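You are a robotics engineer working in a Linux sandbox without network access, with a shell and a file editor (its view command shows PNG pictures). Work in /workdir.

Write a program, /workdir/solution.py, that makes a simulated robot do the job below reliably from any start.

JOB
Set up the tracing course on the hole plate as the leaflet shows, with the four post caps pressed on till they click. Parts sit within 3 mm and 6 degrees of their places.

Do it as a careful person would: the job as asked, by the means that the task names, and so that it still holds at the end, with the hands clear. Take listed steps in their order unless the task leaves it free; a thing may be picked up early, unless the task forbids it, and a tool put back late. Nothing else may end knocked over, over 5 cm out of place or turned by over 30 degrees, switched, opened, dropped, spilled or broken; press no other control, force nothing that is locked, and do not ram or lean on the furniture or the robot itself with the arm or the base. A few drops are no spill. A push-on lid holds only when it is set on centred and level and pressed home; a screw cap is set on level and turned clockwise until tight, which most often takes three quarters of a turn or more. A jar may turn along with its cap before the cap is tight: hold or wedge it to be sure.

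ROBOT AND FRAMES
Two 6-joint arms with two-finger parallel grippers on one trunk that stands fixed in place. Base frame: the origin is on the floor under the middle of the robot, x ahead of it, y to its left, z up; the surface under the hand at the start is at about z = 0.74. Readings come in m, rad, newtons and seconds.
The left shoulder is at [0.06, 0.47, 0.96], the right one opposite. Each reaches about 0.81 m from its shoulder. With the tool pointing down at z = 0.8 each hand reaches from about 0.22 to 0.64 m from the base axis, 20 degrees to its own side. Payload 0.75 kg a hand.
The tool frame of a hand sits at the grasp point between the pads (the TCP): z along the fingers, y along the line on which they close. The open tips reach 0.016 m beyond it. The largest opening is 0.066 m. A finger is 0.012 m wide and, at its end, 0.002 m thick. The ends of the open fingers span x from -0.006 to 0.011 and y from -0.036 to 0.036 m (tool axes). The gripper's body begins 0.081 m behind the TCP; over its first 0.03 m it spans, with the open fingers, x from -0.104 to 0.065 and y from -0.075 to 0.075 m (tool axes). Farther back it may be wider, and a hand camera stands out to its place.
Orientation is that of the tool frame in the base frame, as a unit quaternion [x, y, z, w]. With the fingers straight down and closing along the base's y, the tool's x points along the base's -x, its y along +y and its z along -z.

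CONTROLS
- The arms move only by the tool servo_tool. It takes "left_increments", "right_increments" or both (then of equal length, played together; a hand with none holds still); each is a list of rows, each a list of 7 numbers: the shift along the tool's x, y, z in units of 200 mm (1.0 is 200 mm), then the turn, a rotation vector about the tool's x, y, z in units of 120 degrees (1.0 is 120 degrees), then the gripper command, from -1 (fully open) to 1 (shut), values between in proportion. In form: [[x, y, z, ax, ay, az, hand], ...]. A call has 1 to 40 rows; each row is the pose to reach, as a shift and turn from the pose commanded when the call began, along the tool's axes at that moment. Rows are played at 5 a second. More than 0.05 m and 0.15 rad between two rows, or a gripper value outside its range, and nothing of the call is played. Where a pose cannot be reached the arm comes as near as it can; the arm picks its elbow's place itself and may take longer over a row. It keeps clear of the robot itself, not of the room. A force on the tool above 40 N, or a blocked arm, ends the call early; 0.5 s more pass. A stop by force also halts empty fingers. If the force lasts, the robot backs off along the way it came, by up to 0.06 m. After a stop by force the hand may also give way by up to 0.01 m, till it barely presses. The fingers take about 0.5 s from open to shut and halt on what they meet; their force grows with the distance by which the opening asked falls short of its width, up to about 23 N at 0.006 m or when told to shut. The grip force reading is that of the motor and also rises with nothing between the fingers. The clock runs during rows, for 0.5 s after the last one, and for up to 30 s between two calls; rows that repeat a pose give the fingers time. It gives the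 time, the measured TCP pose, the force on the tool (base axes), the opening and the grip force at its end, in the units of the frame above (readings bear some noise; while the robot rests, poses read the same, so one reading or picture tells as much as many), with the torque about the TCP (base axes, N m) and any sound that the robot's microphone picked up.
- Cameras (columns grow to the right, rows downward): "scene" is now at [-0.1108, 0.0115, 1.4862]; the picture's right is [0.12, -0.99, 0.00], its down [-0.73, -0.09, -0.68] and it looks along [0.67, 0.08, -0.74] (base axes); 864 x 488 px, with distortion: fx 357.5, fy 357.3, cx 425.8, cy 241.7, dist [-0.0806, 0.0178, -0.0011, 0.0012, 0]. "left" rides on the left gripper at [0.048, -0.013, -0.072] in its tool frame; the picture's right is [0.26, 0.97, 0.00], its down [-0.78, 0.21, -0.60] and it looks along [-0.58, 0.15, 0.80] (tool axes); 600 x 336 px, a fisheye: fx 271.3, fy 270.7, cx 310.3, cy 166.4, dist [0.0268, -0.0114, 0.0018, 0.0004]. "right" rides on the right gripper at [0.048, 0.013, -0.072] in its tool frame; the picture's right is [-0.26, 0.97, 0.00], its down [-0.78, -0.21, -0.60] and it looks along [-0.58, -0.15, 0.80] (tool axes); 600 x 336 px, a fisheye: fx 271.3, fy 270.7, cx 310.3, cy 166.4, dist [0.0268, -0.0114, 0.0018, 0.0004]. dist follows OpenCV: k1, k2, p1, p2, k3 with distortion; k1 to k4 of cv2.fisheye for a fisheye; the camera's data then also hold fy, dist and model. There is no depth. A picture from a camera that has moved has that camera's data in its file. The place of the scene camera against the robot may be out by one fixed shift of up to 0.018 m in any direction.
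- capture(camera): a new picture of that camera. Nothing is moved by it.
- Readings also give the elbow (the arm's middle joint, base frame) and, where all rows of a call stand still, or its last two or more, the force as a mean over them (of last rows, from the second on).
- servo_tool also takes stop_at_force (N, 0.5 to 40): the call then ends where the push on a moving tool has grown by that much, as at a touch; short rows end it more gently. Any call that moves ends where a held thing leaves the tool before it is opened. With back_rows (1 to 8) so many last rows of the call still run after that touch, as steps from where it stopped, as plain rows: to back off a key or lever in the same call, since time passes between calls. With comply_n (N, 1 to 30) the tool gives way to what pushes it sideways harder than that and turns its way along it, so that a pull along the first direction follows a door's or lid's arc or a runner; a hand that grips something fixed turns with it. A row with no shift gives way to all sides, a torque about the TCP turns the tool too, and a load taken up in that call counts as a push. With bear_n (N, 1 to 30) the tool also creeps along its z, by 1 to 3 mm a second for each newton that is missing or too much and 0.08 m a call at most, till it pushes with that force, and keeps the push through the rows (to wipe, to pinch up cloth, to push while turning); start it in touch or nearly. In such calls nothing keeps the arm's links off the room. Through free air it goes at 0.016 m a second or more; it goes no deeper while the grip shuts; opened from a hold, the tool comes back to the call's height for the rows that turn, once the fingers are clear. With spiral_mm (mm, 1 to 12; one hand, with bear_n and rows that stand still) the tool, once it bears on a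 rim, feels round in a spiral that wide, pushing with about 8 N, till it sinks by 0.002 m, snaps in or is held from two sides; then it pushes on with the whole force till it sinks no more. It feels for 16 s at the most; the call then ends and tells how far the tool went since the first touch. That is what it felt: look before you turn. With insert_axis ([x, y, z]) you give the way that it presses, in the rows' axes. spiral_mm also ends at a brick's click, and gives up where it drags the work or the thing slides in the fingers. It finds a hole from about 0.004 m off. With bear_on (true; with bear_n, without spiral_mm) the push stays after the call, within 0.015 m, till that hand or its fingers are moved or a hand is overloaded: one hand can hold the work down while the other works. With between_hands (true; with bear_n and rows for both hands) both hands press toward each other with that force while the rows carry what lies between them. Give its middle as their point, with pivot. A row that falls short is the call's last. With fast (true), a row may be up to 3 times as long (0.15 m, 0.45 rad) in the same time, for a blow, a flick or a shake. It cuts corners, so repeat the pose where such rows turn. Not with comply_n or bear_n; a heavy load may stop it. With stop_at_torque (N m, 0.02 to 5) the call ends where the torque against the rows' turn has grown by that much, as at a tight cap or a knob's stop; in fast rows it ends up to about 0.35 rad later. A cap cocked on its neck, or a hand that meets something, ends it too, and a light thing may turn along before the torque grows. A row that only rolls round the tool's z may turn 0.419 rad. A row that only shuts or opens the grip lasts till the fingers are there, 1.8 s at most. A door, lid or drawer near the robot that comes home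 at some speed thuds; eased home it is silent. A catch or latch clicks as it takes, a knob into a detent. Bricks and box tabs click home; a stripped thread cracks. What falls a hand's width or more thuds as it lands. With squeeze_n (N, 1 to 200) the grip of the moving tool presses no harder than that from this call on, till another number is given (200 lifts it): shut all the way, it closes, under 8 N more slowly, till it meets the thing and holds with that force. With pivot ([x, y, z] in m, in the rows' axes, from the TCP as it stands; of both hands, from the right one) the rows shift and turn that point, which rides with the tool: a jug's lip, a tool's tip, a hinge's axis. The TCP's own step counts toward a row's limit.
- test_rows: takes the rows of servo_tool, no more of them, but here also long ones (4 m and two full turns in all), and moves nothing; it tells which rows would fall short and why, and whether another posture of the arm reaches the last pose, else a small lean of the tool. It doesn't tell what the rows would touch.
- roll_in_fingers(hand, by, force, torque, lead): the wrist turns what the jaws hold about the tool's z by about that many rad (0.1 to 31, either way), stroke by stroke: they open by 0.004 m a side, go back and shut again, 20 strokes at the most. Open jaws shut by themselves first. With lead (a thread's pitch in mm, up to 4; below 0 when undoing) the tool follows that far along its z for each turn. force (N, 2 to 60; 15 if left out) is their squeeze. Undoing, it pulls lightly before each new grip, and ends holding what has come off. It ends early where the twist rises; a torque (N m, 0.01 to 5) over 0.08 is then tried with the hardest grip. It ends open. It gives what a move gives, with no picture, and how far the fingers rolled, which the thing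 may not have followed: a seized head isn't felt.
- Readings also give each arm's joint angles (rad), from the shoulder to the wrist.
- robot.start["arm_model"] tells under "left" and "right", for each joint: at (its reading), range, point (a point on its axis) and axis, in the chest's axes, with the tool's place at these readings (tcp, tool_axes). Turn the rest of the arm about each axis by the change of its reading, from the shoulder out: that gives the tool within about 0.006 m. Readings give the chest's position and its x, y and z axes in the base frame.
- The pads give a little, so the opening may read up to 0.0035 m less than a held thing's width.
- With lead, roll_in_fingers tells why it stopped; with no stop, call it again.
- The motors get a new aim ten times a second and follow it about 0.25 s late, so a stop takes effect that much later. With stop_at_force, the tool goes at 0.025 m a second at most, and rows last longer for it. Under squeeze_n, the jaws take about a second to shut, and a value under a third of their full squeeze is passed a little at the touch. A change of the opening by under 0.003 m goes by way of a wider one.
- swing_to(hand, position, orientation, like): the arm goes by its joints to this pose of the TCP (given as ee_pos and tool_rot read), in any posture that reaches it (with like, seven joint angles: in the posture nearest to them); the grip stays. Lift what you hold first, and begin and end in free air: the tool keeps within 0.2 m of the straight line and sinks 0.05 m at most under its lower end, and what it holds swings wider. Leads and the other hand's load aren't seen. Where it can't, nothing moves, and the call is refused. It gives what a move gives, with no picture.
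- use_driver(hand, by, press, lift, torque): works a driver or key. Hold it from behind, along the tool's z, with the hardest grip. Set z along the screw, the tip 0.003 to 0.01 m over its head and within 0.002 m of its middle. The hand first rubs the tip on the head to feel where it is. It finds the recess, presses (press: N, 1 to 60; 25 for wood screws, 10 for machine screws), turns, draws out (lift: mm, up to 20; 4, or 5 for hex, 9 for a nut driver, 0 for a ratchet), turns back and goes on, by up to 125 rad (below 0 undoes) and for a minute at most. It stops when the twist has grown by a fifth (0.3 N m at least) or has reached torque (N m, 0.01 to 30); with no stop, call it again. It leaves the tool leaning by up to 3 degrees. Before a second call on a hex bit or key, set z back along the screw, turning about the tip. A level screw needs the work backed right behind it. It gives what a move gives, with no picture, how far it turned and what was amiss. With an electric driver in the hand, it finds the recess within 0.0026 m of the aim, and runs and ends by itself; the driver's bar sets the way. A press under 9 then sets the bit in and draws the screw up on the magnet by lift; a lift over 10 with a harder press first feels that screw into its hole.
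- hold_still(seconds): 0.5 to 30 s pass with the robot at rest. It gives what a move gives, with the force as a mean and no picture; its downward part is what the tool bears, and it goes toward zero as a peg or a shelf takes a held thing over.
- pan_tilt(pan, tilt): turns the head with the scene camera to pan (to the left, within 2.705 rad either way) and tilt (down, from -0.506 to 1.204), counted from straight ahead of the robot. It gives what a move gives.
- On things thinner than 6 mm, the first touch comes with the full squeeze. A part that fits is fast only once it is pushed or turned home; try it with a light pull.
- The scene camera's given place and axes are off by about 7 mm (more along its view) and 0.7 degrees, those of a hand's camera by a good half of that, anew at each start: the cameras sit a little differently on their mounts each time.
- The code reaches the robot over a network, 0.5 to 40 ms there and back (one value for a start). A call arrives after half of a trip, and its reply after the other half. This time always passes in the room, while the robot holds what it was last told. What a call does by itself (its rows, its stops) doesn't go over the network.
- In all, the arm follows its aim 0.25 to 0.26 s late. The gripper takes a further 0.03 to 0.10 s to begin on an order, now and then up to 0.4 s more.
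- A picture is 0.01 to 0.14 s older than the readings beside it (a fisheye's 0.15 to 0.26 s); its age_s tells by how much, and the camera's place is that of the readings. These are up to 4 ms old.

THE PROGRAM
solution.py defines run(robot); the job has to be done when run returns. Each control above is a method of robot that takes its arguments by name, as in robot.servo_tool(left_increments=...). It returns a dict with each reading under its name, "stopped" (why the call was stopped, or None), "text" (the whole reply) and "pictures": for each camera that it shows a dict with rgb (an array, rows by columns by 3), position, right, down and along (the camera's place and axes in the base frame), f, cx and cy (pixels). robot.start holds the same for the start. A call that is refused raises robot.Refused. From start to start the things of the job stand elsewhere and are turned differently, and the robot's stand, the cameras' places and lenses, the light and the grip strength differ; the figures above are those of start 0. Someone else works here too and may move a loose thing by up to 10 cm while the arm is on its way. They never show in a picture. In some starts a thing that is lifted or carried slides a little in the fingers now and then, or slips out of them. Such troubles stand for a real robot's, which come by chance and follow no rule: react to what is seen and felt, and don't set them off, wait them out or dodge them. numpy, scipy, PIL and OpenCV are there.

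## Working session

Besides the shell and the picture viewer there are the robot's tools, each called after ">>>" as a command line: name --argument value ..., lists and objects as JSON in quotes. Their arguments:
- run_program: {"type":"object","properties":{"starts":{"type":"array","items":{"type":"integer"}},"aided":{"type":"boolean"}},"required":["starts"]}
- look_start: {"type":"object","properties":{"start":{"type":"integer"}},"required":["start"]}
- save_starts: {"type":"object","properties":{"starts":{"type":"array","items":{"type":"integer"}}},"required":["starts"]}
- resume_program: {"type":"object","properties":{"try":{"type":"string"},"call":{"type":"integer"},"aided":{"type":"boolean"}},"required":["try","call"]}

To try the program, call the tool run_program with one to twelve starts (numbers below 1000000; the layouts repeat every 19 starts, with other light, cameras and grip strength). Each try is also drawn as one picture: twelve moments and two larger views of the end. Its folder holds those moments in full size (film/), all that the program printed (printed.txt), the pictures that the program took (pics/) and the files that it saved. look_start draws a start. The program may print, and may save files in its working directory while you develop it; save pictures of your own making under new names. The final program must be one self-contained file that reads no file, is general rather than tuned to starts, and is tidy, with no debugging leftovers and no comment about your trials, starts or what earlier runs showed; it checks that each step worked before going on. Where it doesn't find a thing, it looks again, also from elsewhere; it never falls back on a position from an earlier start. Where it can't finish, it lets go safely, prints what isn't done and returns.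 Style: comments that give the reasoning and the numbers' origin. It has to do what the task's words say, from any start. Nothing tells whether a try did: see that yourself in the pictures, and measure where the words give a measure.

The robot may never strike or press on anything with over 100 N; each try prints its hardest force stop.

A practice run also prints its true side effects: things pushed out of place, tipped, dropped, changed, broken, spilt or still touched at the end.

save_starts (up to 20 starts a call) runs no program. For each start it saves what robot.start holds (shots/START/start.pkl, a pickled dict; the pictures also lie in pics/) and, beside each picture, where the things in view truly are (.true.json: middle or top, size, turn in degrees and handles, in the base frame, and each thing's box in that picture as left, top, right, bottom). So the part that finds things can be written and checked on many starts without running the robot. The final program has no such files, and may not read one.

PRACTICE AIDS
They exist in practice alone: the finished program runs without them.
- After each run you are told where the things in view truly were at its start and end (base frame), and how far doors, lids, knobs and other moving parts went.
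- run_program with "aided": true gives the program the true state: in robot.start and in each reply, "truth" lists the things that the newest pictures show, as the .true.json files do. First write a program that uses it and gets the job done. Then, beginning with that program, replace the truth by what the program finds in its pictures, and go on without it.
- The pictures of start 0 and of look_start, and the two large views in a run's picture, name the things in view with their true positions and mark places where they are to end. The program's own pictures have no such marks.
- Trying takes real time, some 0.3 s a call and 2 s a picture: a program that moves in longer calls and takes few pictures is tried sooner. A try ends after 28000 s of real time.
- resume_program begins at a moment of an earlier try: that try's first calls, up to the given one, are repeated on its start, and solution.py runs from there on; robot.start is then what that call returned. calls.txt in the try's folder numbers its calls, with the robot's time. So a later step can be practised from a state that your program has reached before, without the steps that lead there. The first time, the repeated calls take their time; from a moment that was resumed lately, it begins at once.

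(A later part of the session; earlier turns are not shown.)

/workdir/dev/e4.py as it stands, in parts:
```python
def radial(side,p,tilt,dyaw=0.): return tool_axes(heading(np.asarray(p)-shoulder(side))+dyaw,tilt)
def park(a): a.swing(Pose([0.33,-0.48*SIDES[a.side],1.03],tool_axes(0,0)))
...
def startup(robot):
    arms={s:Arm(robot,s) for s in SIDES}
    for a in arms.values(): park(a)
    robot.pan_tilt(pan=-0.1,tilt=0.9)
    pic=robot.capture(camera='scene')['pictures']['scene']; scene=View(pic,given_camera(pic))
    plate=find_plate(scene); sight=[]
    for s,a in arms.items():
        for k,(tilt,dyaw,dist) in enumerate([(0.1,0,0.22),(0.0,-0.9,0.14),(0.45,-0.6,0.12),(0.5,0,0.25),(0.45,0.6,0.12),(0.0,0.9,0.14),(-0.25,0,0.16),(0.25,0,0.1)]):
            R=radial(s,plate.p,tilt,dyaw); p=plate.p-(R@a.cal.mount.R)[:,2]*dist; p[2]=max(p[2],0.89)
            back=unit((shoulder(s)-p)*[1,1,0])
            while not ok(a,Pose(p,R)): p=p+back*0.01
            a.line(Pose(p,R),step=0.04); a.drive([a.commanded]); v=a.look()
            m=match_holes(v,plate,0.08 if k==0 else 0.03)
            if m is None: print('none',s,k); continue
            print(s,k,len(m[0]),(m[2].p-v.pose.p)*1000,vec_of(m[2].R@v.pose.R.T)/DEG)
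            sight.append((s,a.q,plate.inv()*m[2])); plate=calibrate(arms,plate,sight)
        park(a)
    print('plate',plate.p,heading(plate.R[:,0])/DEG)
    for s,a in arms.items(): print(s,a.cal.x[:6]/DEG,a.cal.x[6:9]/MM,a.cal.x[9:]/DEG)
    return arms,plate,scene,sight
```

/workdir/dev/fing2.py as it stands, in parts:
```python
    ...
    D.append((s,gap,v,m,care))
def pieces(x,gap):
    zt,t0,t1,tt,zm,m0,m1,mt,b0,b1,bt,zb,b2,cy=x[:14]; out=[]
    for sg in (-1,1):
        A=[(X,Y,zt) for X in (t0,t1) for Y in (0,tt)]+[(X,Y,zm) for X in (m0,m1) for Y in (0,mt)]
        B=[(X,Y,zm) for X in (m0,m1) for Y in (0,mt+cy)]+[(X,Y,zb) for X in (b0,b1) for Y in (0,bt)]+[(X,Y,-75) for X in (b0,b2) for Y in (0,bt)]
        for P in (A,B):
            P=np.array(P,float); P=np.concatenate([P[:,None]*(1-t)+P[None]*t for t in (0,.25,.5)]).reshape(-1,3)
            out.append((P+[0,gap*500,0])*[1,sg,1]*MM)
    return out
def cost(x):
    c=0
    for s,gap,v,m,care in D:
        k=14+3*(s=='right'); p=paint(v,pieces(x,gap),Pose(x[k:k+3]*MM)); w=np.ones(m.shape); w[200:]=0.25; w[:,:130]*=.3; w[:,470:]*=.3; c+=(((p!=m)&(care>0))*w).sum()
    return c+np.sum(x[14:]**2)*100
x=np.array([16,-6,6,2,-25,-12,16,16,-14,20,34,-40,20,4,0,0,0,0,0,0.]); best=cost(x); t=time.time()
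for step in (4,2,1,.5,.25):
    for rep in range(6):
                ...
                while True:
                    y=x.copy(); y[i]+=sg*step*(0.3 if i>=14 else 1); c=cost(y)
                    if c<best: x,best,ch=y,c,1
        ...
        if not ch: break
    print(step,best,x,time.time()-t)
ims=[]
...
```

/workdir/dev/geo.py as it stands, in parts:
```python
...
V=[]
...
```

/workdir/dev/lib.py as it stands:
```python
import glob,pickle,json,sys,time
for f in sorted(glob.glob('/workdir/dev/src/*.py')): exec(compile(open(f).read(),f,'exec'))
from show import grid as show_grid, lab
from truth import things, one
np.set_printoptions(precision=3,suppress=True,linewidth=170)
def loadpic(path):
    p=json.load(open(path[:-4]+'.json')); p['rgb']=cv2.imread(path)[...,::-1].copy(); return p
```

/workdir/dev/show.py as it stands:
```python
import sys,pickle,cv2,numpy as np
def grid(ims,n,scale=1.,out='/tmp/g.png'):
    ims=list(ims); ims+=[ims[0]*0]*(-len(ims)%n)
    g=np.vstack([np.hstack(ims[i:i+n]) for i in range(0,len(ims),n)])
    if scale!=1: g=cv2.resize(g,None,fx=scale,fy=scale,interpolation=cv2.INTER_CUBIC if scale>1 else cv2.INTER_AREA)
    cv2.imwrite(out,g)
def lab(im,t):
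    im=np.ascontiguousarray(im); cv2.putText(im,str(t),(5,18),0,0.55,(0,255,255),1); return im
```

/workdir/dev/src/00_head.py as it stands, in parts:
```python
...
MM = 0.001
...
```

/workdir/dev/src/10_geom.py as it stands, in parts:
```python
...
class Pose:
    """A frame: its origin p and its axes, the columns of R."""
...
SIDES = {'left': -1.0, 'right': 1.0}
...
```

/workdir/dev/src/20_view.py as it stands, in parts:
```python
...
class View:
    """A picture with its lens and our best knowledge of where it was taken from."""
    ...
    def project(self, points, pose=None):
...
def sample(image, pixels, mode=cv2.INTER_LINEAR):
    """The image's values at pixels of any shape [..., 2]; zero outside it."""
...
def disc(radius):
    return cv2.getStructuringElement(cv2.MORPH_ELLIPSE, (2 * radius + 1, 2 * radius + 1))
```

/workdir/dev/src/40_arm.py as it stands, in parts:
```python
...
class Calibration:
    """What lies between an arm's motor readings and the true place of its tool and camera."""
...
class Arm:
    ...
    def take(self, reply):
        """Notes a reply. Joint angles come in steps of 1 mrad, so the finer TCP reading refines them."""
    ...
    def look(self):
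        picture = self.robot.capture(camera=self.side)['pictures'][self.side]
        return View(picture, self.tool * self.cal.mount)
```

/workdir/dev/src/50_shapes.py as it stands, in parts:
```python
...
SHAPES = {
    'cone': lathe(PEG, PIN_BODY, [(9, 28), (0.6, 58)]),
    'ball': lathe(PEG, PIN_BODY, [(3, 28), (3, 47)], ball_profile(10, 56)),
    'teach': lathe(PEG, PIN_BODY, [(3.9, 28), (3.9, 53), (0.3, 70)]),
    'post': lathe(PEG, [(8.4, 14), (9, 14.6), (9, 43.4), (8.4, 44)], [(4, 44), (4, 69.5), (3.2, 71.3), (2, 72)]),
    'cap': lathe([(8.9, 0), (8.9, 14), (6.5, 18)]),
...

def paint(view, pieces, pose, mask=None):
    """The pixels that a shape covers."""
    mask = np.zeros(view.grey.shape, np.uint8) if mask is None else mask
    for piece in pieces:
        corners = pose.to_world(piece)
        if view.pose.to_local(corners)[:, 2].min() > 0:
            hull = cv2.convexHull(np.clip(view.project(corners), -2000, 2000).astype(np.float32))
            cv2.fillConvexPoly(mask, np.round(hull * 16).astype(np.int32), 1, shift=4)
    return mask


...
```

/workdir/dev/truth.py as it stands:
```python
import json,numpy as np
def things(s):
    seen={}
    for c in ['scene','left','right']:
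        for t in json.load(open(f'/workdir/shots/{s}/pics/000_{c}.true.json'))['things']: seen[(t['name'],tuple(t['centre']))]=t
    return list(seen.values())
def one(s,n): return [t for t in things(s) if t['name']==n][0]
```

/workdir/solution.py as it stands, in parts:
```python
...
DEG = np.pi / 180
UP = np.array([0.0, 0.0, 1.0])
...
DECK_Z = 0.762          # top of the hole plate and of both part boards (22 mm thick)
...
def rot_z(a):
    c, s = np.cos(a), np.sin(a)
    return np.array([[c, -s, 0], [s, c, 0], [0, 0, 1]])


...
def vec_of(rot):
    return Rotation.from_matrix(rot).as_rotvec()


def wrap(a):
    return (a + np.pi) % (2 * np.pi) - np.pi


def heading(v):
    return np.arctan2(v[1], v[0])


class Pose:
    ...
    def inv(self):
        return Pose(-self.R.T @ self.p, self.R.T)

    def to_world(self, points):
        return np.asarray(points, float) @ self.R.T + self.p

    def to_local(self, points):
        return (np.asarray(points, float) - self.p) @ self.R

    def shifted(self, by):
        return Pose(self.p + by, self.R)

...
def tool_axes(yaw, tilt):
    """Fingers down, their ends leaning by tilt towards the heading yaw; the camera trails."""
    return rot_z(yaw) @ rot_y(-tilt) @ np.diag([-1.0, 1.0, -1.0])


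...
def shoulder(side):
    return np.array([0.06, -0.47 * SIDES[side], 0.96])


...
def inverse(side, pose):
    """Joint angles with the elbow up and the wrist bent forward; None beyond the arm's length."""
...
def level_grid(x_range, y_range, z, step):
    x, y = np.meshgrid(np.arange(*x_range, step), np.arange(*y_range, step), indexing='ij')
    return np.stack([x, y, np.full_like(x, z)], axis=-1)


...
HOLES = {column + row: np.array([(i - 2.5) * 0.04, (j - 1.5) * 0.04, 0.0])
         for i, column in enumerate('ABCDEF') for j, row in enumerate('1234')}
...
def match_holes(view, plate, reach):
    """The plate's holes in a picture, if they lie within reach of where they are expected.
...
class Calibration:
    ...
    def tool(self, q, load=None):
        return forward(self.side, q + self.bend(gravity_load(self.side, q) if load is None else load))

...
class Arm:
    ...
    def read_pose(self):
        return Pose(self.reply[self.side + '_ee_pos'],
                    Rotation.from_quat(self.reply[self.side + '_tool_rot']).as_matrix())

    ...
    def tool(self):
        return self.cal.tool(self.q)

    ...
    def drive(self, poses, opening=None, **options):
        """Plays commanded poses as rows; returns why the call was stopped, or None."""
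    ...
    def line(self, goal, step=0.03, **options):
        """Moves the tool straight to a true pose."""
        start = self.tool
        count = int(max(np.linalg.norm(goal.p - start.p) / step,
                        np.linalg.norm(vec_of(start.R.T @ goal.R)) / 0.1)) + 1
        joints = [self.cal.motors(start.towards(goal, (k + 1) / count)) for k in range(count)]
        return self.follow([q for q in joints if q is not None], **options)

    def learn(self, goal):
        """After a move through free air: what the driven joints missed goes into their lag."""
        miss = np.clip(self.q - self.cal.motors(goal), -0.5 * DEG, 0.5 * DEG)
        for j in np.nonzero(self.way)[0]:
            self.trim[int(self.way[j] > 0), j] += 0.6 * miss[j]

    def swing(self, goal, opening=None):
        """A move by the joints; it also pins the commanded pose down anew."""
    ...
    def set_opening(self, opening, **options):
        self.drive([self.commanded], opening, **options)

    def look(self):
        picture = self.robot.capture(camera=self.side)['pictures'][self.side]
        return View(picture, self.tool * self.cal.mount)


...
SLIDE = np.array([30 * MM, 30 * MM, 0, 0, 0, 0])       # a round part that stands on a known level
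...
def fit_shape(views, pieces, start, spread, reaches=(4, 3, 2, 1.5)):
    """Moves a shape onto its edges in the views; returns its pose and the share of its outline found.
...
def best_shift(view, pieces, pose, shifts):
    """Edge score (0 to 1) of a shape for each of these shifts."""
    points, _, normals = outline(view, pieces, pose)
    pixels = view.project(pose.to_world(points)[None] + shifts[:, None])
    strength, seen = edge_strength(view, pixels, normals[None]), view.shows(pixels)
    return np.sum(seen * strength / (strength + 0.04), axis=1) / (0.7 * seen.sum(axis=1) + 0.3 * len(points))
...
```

View /tmp/g.png

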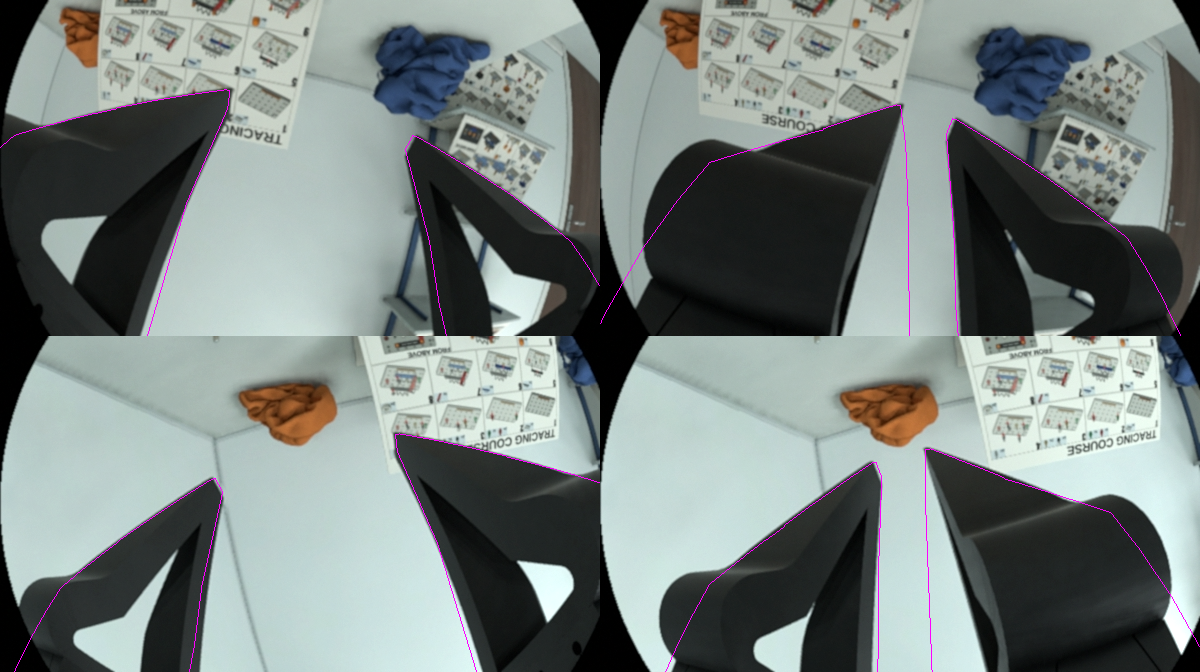

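```bash
cd /workdir/dev && python - <<'EOF'
s=open('fing2.py').read()
a=s.index("def pieces"); b=s.index("def cost")
s=s[:a]+'''def pieces(x,gap):
    zt,t0,t1,tt,zm,m0,m1,mt,b0,b1,bt,zb,b2,mi=x[:14]; bi,bo,z2,mo=x[20:24]; out=[]
    for sg in (-1,1):
        A=[(X,Y,zt) for X in (t0,t1) for Y in (0,tt)]+[(m0,0,zm),(m0,mt,zm),(m1,mi,zm),(m1,mt,zm)]
        B=[(m0,mo,zm),(m0,bt-8,zm),(m1,mi,zm),(m1,bt-8,zm),(b0,bt,zb),(b1,bt,zb),(b0,bo,-75),(b2,bi,-75),(b0,bt,z2),(b2,bt,z2),(b0,bt-10,-75),(b2,bt-10,-75)]
        for P in (A,B):
            P=np.array(P,float); P=np.concatenate([P[:,None]*(1-t)+P[None]*t for t in (0,.25,.5)]).reshape(-1,3)
            out.append((P+[0,gap*500,0])*[1,sg,1]*MM)
    return out
'''+s[b:]
s=s.replace("np.sum(x[14:]**2)","np.sum(x[14:20]**2)").replace("x=np.array([16,-6,6,2,-25,-12,16,16,-14,20,34,-40,20,4,0,0,0,0,0,0.])","x=np.array([15,-1,7,2,-24,-6,14,16,-10,18,30,-34,19,3,0,0,0,0,0,0.,6,0,-50,0])").replace("(0.3 if i>=14 else 1)","(0.3 if 14<=i<20 else 1)").replace("(4,2,1,.5,.25)","(2,1,.5,2,1,.5,.25)").replace("print(step,best,x,time.time()-t)","print(step,best,x) if step<.3 else 0")
open('fing2.py','w').write(s)
EOF
python fing2.py
```

```text
0.25 16408.187500000004 [ 15.      0.75    7.5     1.5   -22.     -7.     14.     20.    -40.5    15.25   28.    -34.5    23.      2.     -0.15   -0.6     0.075   0.3     1.05   -1.35    8.75
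  12.5   -49.5     2.   ]
```

View /tmp/g.png

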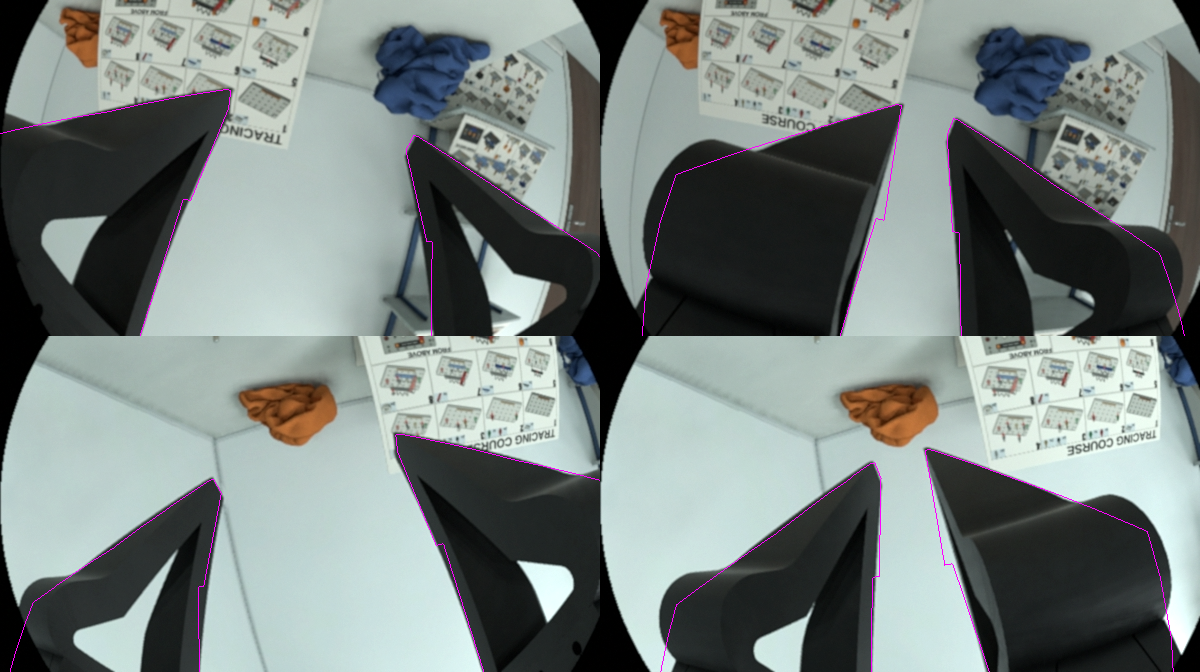

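```bash
cd /workdir/dev && python - <<'EOF'
s=open('src/50_shapes.py').read()
s=s.replace('''def paint(''','''def fingers(gap):
    """Both fingers in the tool's frame, from their silhouettes: a wedge on a thick root."""
    def box(x, y, z):
        return [(a, b, z) for a in x for b in y]

    wedge = box((0.5, 7.5), (0, 1.5), 15.2) + box((-7, 14), (2.8, 19), -22)
    root = box((-7, 17), (3.5, 24), -22) + box((-12, 21), (4, 31), -31) + box((-16, 23), (8, 28), -75)
    return [(np.array(piece) * MM + [0, gap / 2, 0]) * [1, sign, 1] for piece in (wedge, root) for sign in (-1, 1)]


def paint(''')
open('src/50_shapes.py','w').write(s)
s=open('src/40_arm.py').read()
s=s.replace('''        picture = self.robot.capture(camera=self.side)['pictures'][self.side]
        return View(picture, self.tool * self.cal.mount)
''','''        """A picture from the hand, with the fingers masked out."""
        picture = self.robot.capture(camera=self.side)['pictures'][self.side]
        view = View(picture, self.tool * self.cal.mount)
        view.free[cv2.dilate(paint(view, fingers(self.gap), self.tool), disc(4)) > 0] = 0
        return view
''')
open('src/40_arm.py','w').write(s)
EOF
cat > fing3.py <<'EOF'
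from lib import *
d=pickle.load(open('../runs/007_start2/log.pkl','rb')); cal,_=pickle.load(open('cal2.pkl','rb'))
pics={s:[r['pictures'][s] for n,k,r in d['log'] if n=='capture' and s in r['pictures']][0] for s in SIDES}
for s,_,gap,rgb,*_ in d['shots'][:10]:
    v=View({**pics[s],'rgb':rgb},Calibration(s,cal[s]).mount); g=cv2.GaussianBlur(v.grey,(0,0),.7)
    m=((g<65)&(np.ptp(v.rgb,axis=2)<25)).astype(np.uint8); m=cv2.morphologyEx(m,cv2.MORPH_OPEN,disc(1)); n,l=cv2.connectedComponents(m*v.free)
    keep=set(l[300:335].ravel())-{0}; m=np.isin(l,list(keep)); p=cv2.dilate(paint(v,fingers(gap),Pose()),disc(4))>0
    print(s,gap,(m&~p).sum(),(m&~p)[:,200:400].sum(),(p&~m)[:250,230:370].sum())
EOF
python fing3.py; python - <<'EOF'
import sys; sys.path.insert(0,'/workdir/dev')
from truth import *
for s in (2,3,12,13):
    print(s,[(t['name'][:6],t['centre'][:2]) for t in things(s) if t['name'] not in ('spacer ring',)])
EOF
```

```text
left 0.0659 25640 141 163
left 0.0449 2589 464 649
left 0.0299 3794 859 1375
left 0.0182 5906 754 1769
left 0.0002 1320 0 1802
right 0.066 1379 491 0
right 0.0449 1719 860 483
right 0.0302 2792 778 1383
right 0.0177 3143 467 2388
right 0.0001 642 0 1048
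2 [('hole p', [0.481, 0.005]), ('start ', [0.63, -0.185]), ('gauge ', [0.641, -0.12]), ('teach ', [0.417, -0.404]), ('finish', [0.331, -0.178]), ('course', [0.565, -0.205]), ('course', [0.565, -0.255]), ('course', [0.565, -0.305]), ('course', [0.565, -0.355]), ('wave c', [0.53, 0.269]), ('zigzag', [0.421, 0.266]), ('arch c', [0.475, 0.268]), ('post c', [0.405, -0.205]), ('post c', [0.405, -0.255])]
3 [('hole p', [0.399, -0.055]), ('start ', [0.618, -0.493]), ('gauge ', [0.538, -0.531]), ('teach ', [0.377, -0.517]), ('finish', [0.611, -0.216]), ('course', [0.515, -0.255]), ('course', [0.515, -0.305]), ('course', [0.515, -0.355]), ('course', [0.515, -0.405]), ('wave c', [0.573, 0.225]), ('zigzag', [0.464, 0.209]), ('arch c', [0.518, 0.217]), ('post c', [0.355, -0.255]), ('post c', [0.355, -0.305])]
12 [('hole p', [0.438, 0.007]), ('start ', [0.659, -0.273]), ('gauge ', [0.343, -0.207]), ('teach ', [0.541, -0.161]), ('finish', [0.358, -0.463]), ('course', [0.565, -0.205]), ('course', [0.565, -0.255]), ('course', [0.565, -0.305]), ('course', [0.565, -0.355]), ('wave c', [0.555, 0.279]), ('zigzag', [0.445, 0.277]), ('arch c', [0.5, 0.278]), ('post c', [0.405, -0.205]), ('post c', [0.405, -0.255])]
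13 [('hole p', [0.448, -0.079]), ('start ', [0.297, -0.106]), ('gauge ', [0.31, 0.042]), ('teach ', [0.594, -0.33]), ('finish', [0.578, -0.042]), ('course', [0.515, -0.255]), ('course', [0.515, -0.305]), ('course', [0.515, -0.355]), ('course', [0.515, -0.405]), ('wave c', [0.473, 0.231]), ('zigzag', [0.363, 0.226]), ('arch c', [0.418, 0.229]), ('post c', [0.355, -0.255]), ('post c', [0.355, -0.305])]
```

```bash
cd /workdir/dev && sed -i 's/root = box((-7, 17), (3.5, 24), -22) + box((-12, 21), (4, 31), -31) + box((-16, 23), (8, 28), -75)/root = box((-7, 18), (3, 25), -21) + box((-12, 23), (3.5, 33), -29) + box((-16, 24), (7, 30), -75)/' src/50_shapes.py && cat > x0.py <<'EOF'
def fix_plate(robot,arms,plate,sight):
    t=[t for t in robot.start['truth'] if t['name']=='hole plate'][0]
    return plate if abs(wrap(heading(plate.R[:,0])-t['yaw']*DEG))<1 else plate*Pose(R=rot_z(np.pi))
def gauge(robot,plate):
    t=[t for t in robot.start['truth'] if t['name']=='hole plate'][0]
    return plate*Pose([*t['centre'][:2],DECK_Z],rot_z(t['yaw']*DEG)).inv()
def tru(robot,name,G):
    return [G.to_world([*t['centre'][:2],t['foot_top_z'][0]]) for t in robot.start['truth'] if t['name']==name]
def near_fit(v,shape,p,r=0.012):
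    sh=level_grid((-r,r),(-r,r),0,0.001).reshape(-1,3); sc=best_shift(v,shape,Pose(p),sh)
    F,f=fit_shape([v],shape,Pose(p+sh[sc.argmax()]),SLIDE/5+[0,0,.0015,0,0,0]); return F,f
def settle(a,goal,tol=0.8*MM,n=4,ztol=1.2*MM):
    for k in range(n):
        a.line(goal); a.learn(goal); e=a.tool.p-goal.p
        if np.hypot(*e[:2])<tol and abs(e[2])<ztol: break
    return k,(e/MM).round(1)
def F(a): return np.array(a.reply[a.side+'_contact_force'])
SHOTS=[]
def snap(a,tag,shape=None,pose=None):
    v=a.look(); SHOTS.append((tag,a.side,a.q,a.gap,v.rgb.astype(np.uint8),(v.pose.p,v.pose.R))); return v
def pick(a,kind,p,h,tilt,dyaw=0,wide=0.04,shape=None):
    shape=shape or SHAPES[kind]; R=radial(a.side,p,tilt,dyaw)
    a.line(Pose([*a.tool.p[:2],max(0.9,a.tool.p[2])],a.tool.R)); 
    a.line(Pose([*p[:2],0.89],R),opening=wide); a.line(Pose(p+UP*(h+0.045),R)); v=snap(a,'pre')
    P,f=near_fit(v,shape,p); print(kind,'seen',(P.p-p)/MM,f)
    g=Pose(P.p+UP*h-R@[0.002,0,0.010],R); print('settle',settle(a,g)); v=snap(a,'at')
    P2,f=fit_shape([v],shape,P,SLIDE/10+[0,0,.001,0,0,0]); print('again',(P2.p-P.p)/MM,f,'in tool',a.tool.to_local(P2.p+UP*h)/MM)
    before=a.tool; a.set_opening(0); print('closed',a.gap,a.reply[a.side+'_gripper_force'],(a.tool.p-before.p)/MM)
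    held=a.tool.inv()*Pose(P2.p,R@tool_axes(0,tilt).T)
    a.line(a.tool.shifted(UP*0.05)); v=snap(a,'held')
    held=inhand(a,v,shape,held); return held
def inhand(a,v,shape,held):
    H,f=fit_shape([v],shape,a.tool*held,np.array([2*MM,2*MM,1.5*MM,1.5*DEG,4*DEG,0])); new=a.tool.inv()*H; d=held.inv()*new
    print('inhand',d.p/MM,vec_of(d.R)/DEG,round(f,2),'gap',a.gap); return new
def aim(a,held,p,yaw):
    return Pose(p,rot_z(yaw))*held.inv()
def dump(robot,**kw):
    import pickle; pickle.dump(dict(shots=SHOTS,**kw),open('out.pkl','wb'))
EOF
cat > x1.py <<'EOF'
def run(robot):
    np.set_printoptions(precision=2,suppress=True,linewidth=170)
    arms,plate,scene,sight=startup(robot); plate=fix_plate(robot,arms,plate,sight); G=gauge(robot,plate); a=arms['right']
    try:
        p=tru(robot,'course post',G)[1]
        held=pick(a,'post',p,0.034,0.35,shape=SHAPES['post'][1:])
        hole=plate.to_world(HOLES['C3']); yaw=heading(hole-shoulder('right'))
        a.line(aim(a,held,[*p[:2],0.85],yaw)); a.line(aim(a,held,hole+UP*0.08,yaw)); a.line(aim(a,held,hole+UP*0.02,yaw)); v=snap(a,'over')
        held=inhand(a,v,SHAPES['post'],held); m=match_holes(v,plate,0.01)
        if m: print('holes',len(m[0]),(v.pose*m[2].inv()).to_world(hole)/MM-hole/MM); hole=(v.pose*m[2].inv()).to_world(hole)
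        W=rot_z(yaw)
        for off in [(0,0),(1,0),(-1,0),(0,1),(0,-1),(2,0),(-2,0),(0,2),(0,-2),(3,0),(0,3)]:
            t=hole+W@[off[0]*MM,off[1]*MM,0]; s=settle(a,aim(a,held,t+UP*0.003,yaw),n=3); f0=F(a)
            a.line(aim(a,held,t-UP*0.010,yaw),step=0.003); e=W.T@((a.tool*held).p-hole)/MM
            print(off,s,'->',e,'F',W.T@(F(a)-f0),a.gap,a.reply['stopped'])
            a.line(aim(a,held,t+UP*0.012,yaw),step=0.006)
        held=inhand(a,snap(a,'after'),SHAPES['post'],held)
        for off in [(3,0),(0,-3)]:
            t=hole+W@[off[0]*MM,off[1]*MM,0]; s=settle(a,aim(a,held,t+UP*0.002,yaw),n=3); t0=a.reply['t']
            a.drive([a.commanded]*3,bear_n=8,spiral_mm=5,insert_axis=(a.commanded.R.T@-UP).tolist()); print('spiral',off,W.T@((a.tool*held).p-hole)/MM,a.reply['t']-t0,a.reply['stopped'],[l for l in a.reply['text'].split('\n') if not l.startswith(('left','right','chest','head','t:','truth'))])
            a.commanded=a.read_pose(); a.swing(a.tool.shifted(UP*0.03)); held=inhand(a,snap(a,'spiral'),SHAPES['post'],held)
        settle(a,aim(a,held,hole+UP*0.003,yaw)); a.line(aim(a,held,hole-UP*0.016,yaw),step=0.003); print(W.T@((a.tool*held).p-hole)/MM)
        for d in (5,10,20,35):
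            a.line(aim(a,held,hole-UP*0.016-W[:,0]*d*MM,yaw),step=0.003); print('pull',d,W.T@((a.tool*held).p-hole)/MM,W.T@F(a))
        v=snap(a,'pulled'); a.line(aim(a,held,hole-UP*0.016,yaw),step=0.003); a.set_opening(0.04); a.line(a.tool.shifted(UP*0.08)); snap(a,'done')
    finally: dump(robot,plate=(plate.p,plate.R),cal={s:x.cal.x for s,x in arms.items()})
EOF
sed -i "s/            print(s,k,len(m\[0\]).*//" e4.py; cat src/*.py e4.py x0.py x1.py > ../solution.py
```

```text
(no output)
```

>>> run_program --starts '[13]' --aided true

```text
start 13: the program ran to its end; ended at 182 s after 149 calls; force stops 0; side effects: none; picture: runs/010_start13/film.png
truly, at the start (base frame, m): hole plate middle [0.448, -0.079, 0.753], turned -87.0 degrees; start cone middle [0.297, -0.106, 0.769], turned -105.0 degrees; gauge ball middle [0.31, 0.042, 0.773], turned 103.0 degrees; teach point middle [0.594, -0.33, 0.775], turned 88.0 degrees; finish cone middle [0.578, -0.042, 0.769], turned -19.0 degrees; course post middle [0.515, -0.255, 0.784], turned -90.0 degrees; course post middle [0.515, -0.305, 0.784], turned -90.0 degrees; course post middle [0.515, -0.355, 0.784], turned -90.0 degrees; course post middle [0.515, -0.405, 0.784], turned -90.0 degrees; wave contour middle [0.473, 0.231, 0.801], turned -88.0 degrees; zigzag contour middle [0.363, 0.226, 0.803], turned -88.0 degrees; arch contour middle [0.418, 0.229, 0.806], turned -88.0 degrees; spacer ring middle [0.294, 0.259, 0.766], turned -88.0 degrees; spacer ring middle [0.297, 0.189, 0.766], turned -88.0 degrees; post cap middle [0.355, -0.255, 0.771], turned -90.0 degrees; post cap middle [0.355, -0.305, 0.771], turned -90.0 degrees
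truly, at the end (base frame, m): hole plate middle [0.444, -0.082, 0.753], turned -87.0 degrees; start cone middle [0.297, -0.106, 0.769], turned -105.0 degrees; gauge ball middle [0.31, 0.042, 0.773], turned 103.0 degrees; teach point middle [0.594, -0.33, 0.775], turned 88.0 degrees; finish cone middle [0.578, -0.042, 0.769], turned -19.0 degrees; course post middle [0.514, -0.255, 0.784], turned -90.0 degrees; course post middle [0.448, -0.081, 0.771], turned -44.0 degrees; course post middle [0.514, -0.355, 0.784], turned -90.0 degrees; course post middle [0.514, -0.405, 0.784], turned -90.0 degrees; wave contour middle [0.473, 0.231, 0.801], turned -88.0 degrees; zigzag contour middle [0.363, 0.226, 0.803], turned -88.0 degrees; arch contour middle [0.418, 0.229, 0.806], turned -88.0 degrees; spacer ring middle [0.294, 0.259, 0.766], turned -88.0 degrees; spacer ring middle [0.297, 0.189, 0.766], turned -88.0 degrees; post cap middle [0.354, -0.255, 0.771], turned -90.0 degrees; post cap middle [0.354, -0.305, 0.771], turned -90.0 degrees
[-0.7,  0.9, -1.1]))
again [ 1.79 -0.01 -0.28] 0.49975517319806423 in tool [-0.23 -1.75  9.88]
closed 0.0165 26.3 [ 0.22 -0.46 -0.21]
inhand [-0.38  0.55 -0.27] [-0.05  1.   -0.  ] 0.49 gap 0.0165
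inhand [-0.36  0.32  0.19] [0.29 0.46 0.  ] 0.45 gap 0.0165
holes 12 [ 0.2  -0.16 -6.89]
(0, 0) (2, array([0.3, 1.4, 1.3])) -> [ 1.14 -0.13 -9.58] F [ 9.05 -0.33  4.6 ] 0.0165 None
(1, 0) (1, array([ 0.6, -0.5,  0.7])) -> [  0.82   0.06 -10.22] F [-12.16   0.11   6.8 ] 0.0165 None
(-1, 0) (2, array([-0.2,  0.2,  0.5])) -> [ 1.02 -0.11 -6.79] F [-3.85  2.13  6.7 ] 0.0165 None
(0, 1) (2, array([ 0.2,  0.2, -0.9])) -> [ 1.13  0.04 -8.42] F [-19.64   1.25   7.2 ] 0.0165 None
(0, -1) (2, array([-0.6, -0.3, -1.5])) -> [ 1.53 -0.11 -7.44] F [-14.36  -0.34   6.4 ] 0.0165 None
(2, 0) (2, array([-1.5, -1. , -2.6])) -> [ 2.39 -0.13 -8.43] F [-15.82   1.32   5.7 ] 0.0165 None
(-2, 0) (1, array([0.2, 0.6, 1. ])) -> [ 1.94 -0.31 -5.71] F [-7.79 -0.55  7.3 ] 0.0165 None
(0, 2) (2, array([-0.2,  0.6,  2.1])) -> [4.17 2.23 0.36] F [-10.78  -1.62  14.1 ] 0.0165 None
(0, -2) (2, array([-0. , -0.3,  0. ])) -> [ 3.04 -2.62  0.49] F [-17.7   -1.05  15.3 ] 0.0165 None
(3, 0) (2, array([-0. , -0.9, -1.3])) -> [ 3.76 -0.25 -7.18] F [-10.13  -0.71  10.5 ] 0.0165 None
(0, 3) (1, array([-0.6, -0.1, -1. ])) -> [4.71 3.43 0.09] F [-5.23  0.39 13.5 ] 0.0166 None
inhand [-0.2  -0.95 -0.71] [-0.94  5.67 -0.  ] 0.57 gap 0.0165
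spiral (3, 0) [  6.8   -0.6  -13.84] 13.799999999999983 stopped in row 3 (right hand): it sank and bears again, or is held from two sides; the commanded pose is now the measured one ['the right tool went since the first touch: [-0.0003, -0.0001, -0.0036]', 'stopped in row 3 (right hand): it sank and bears again, or is held from two sides; the commanded pose is now the measured one']
inhand [0.04 0.02 0.71] [ 0.2  -0.01 -0.  ] 0.56 gap 0.0165
spiral (0, -3) [ 8.93 -0.8  -9.78] 4.5 stopped in row 3 (right hand): it sank and bears again, or is held from two sides; the commanded pose is now the measured one ['the right tool went since the first touch: [0.0004, 0.0005, -0.0088]', 'stopped in row 3 (right hand): it sank and bears again, or is held from two sides; the commanded pose is now the measured one']
inhand [-1.98  0.06  0.5 ] [ 0.07  3.44 -0.  ] 0.59 gap 0.0165
[ 6.12 -0.66 -9.52]
pull 5 [ 4.06 -0.63 -8.64] [16.35  0.72 -6.7 ]
pull 10 [ 0.94 -0.77 -6.06] [18.24 -0.38 -6.7 ]
pull 20 [-7.26 -0.52 -5.42] [21.55 -1.08 -7.  ]
pull 35 [-27.01  -0.58  -6.25] [ 8.35  0.25 -0.1 ]
```

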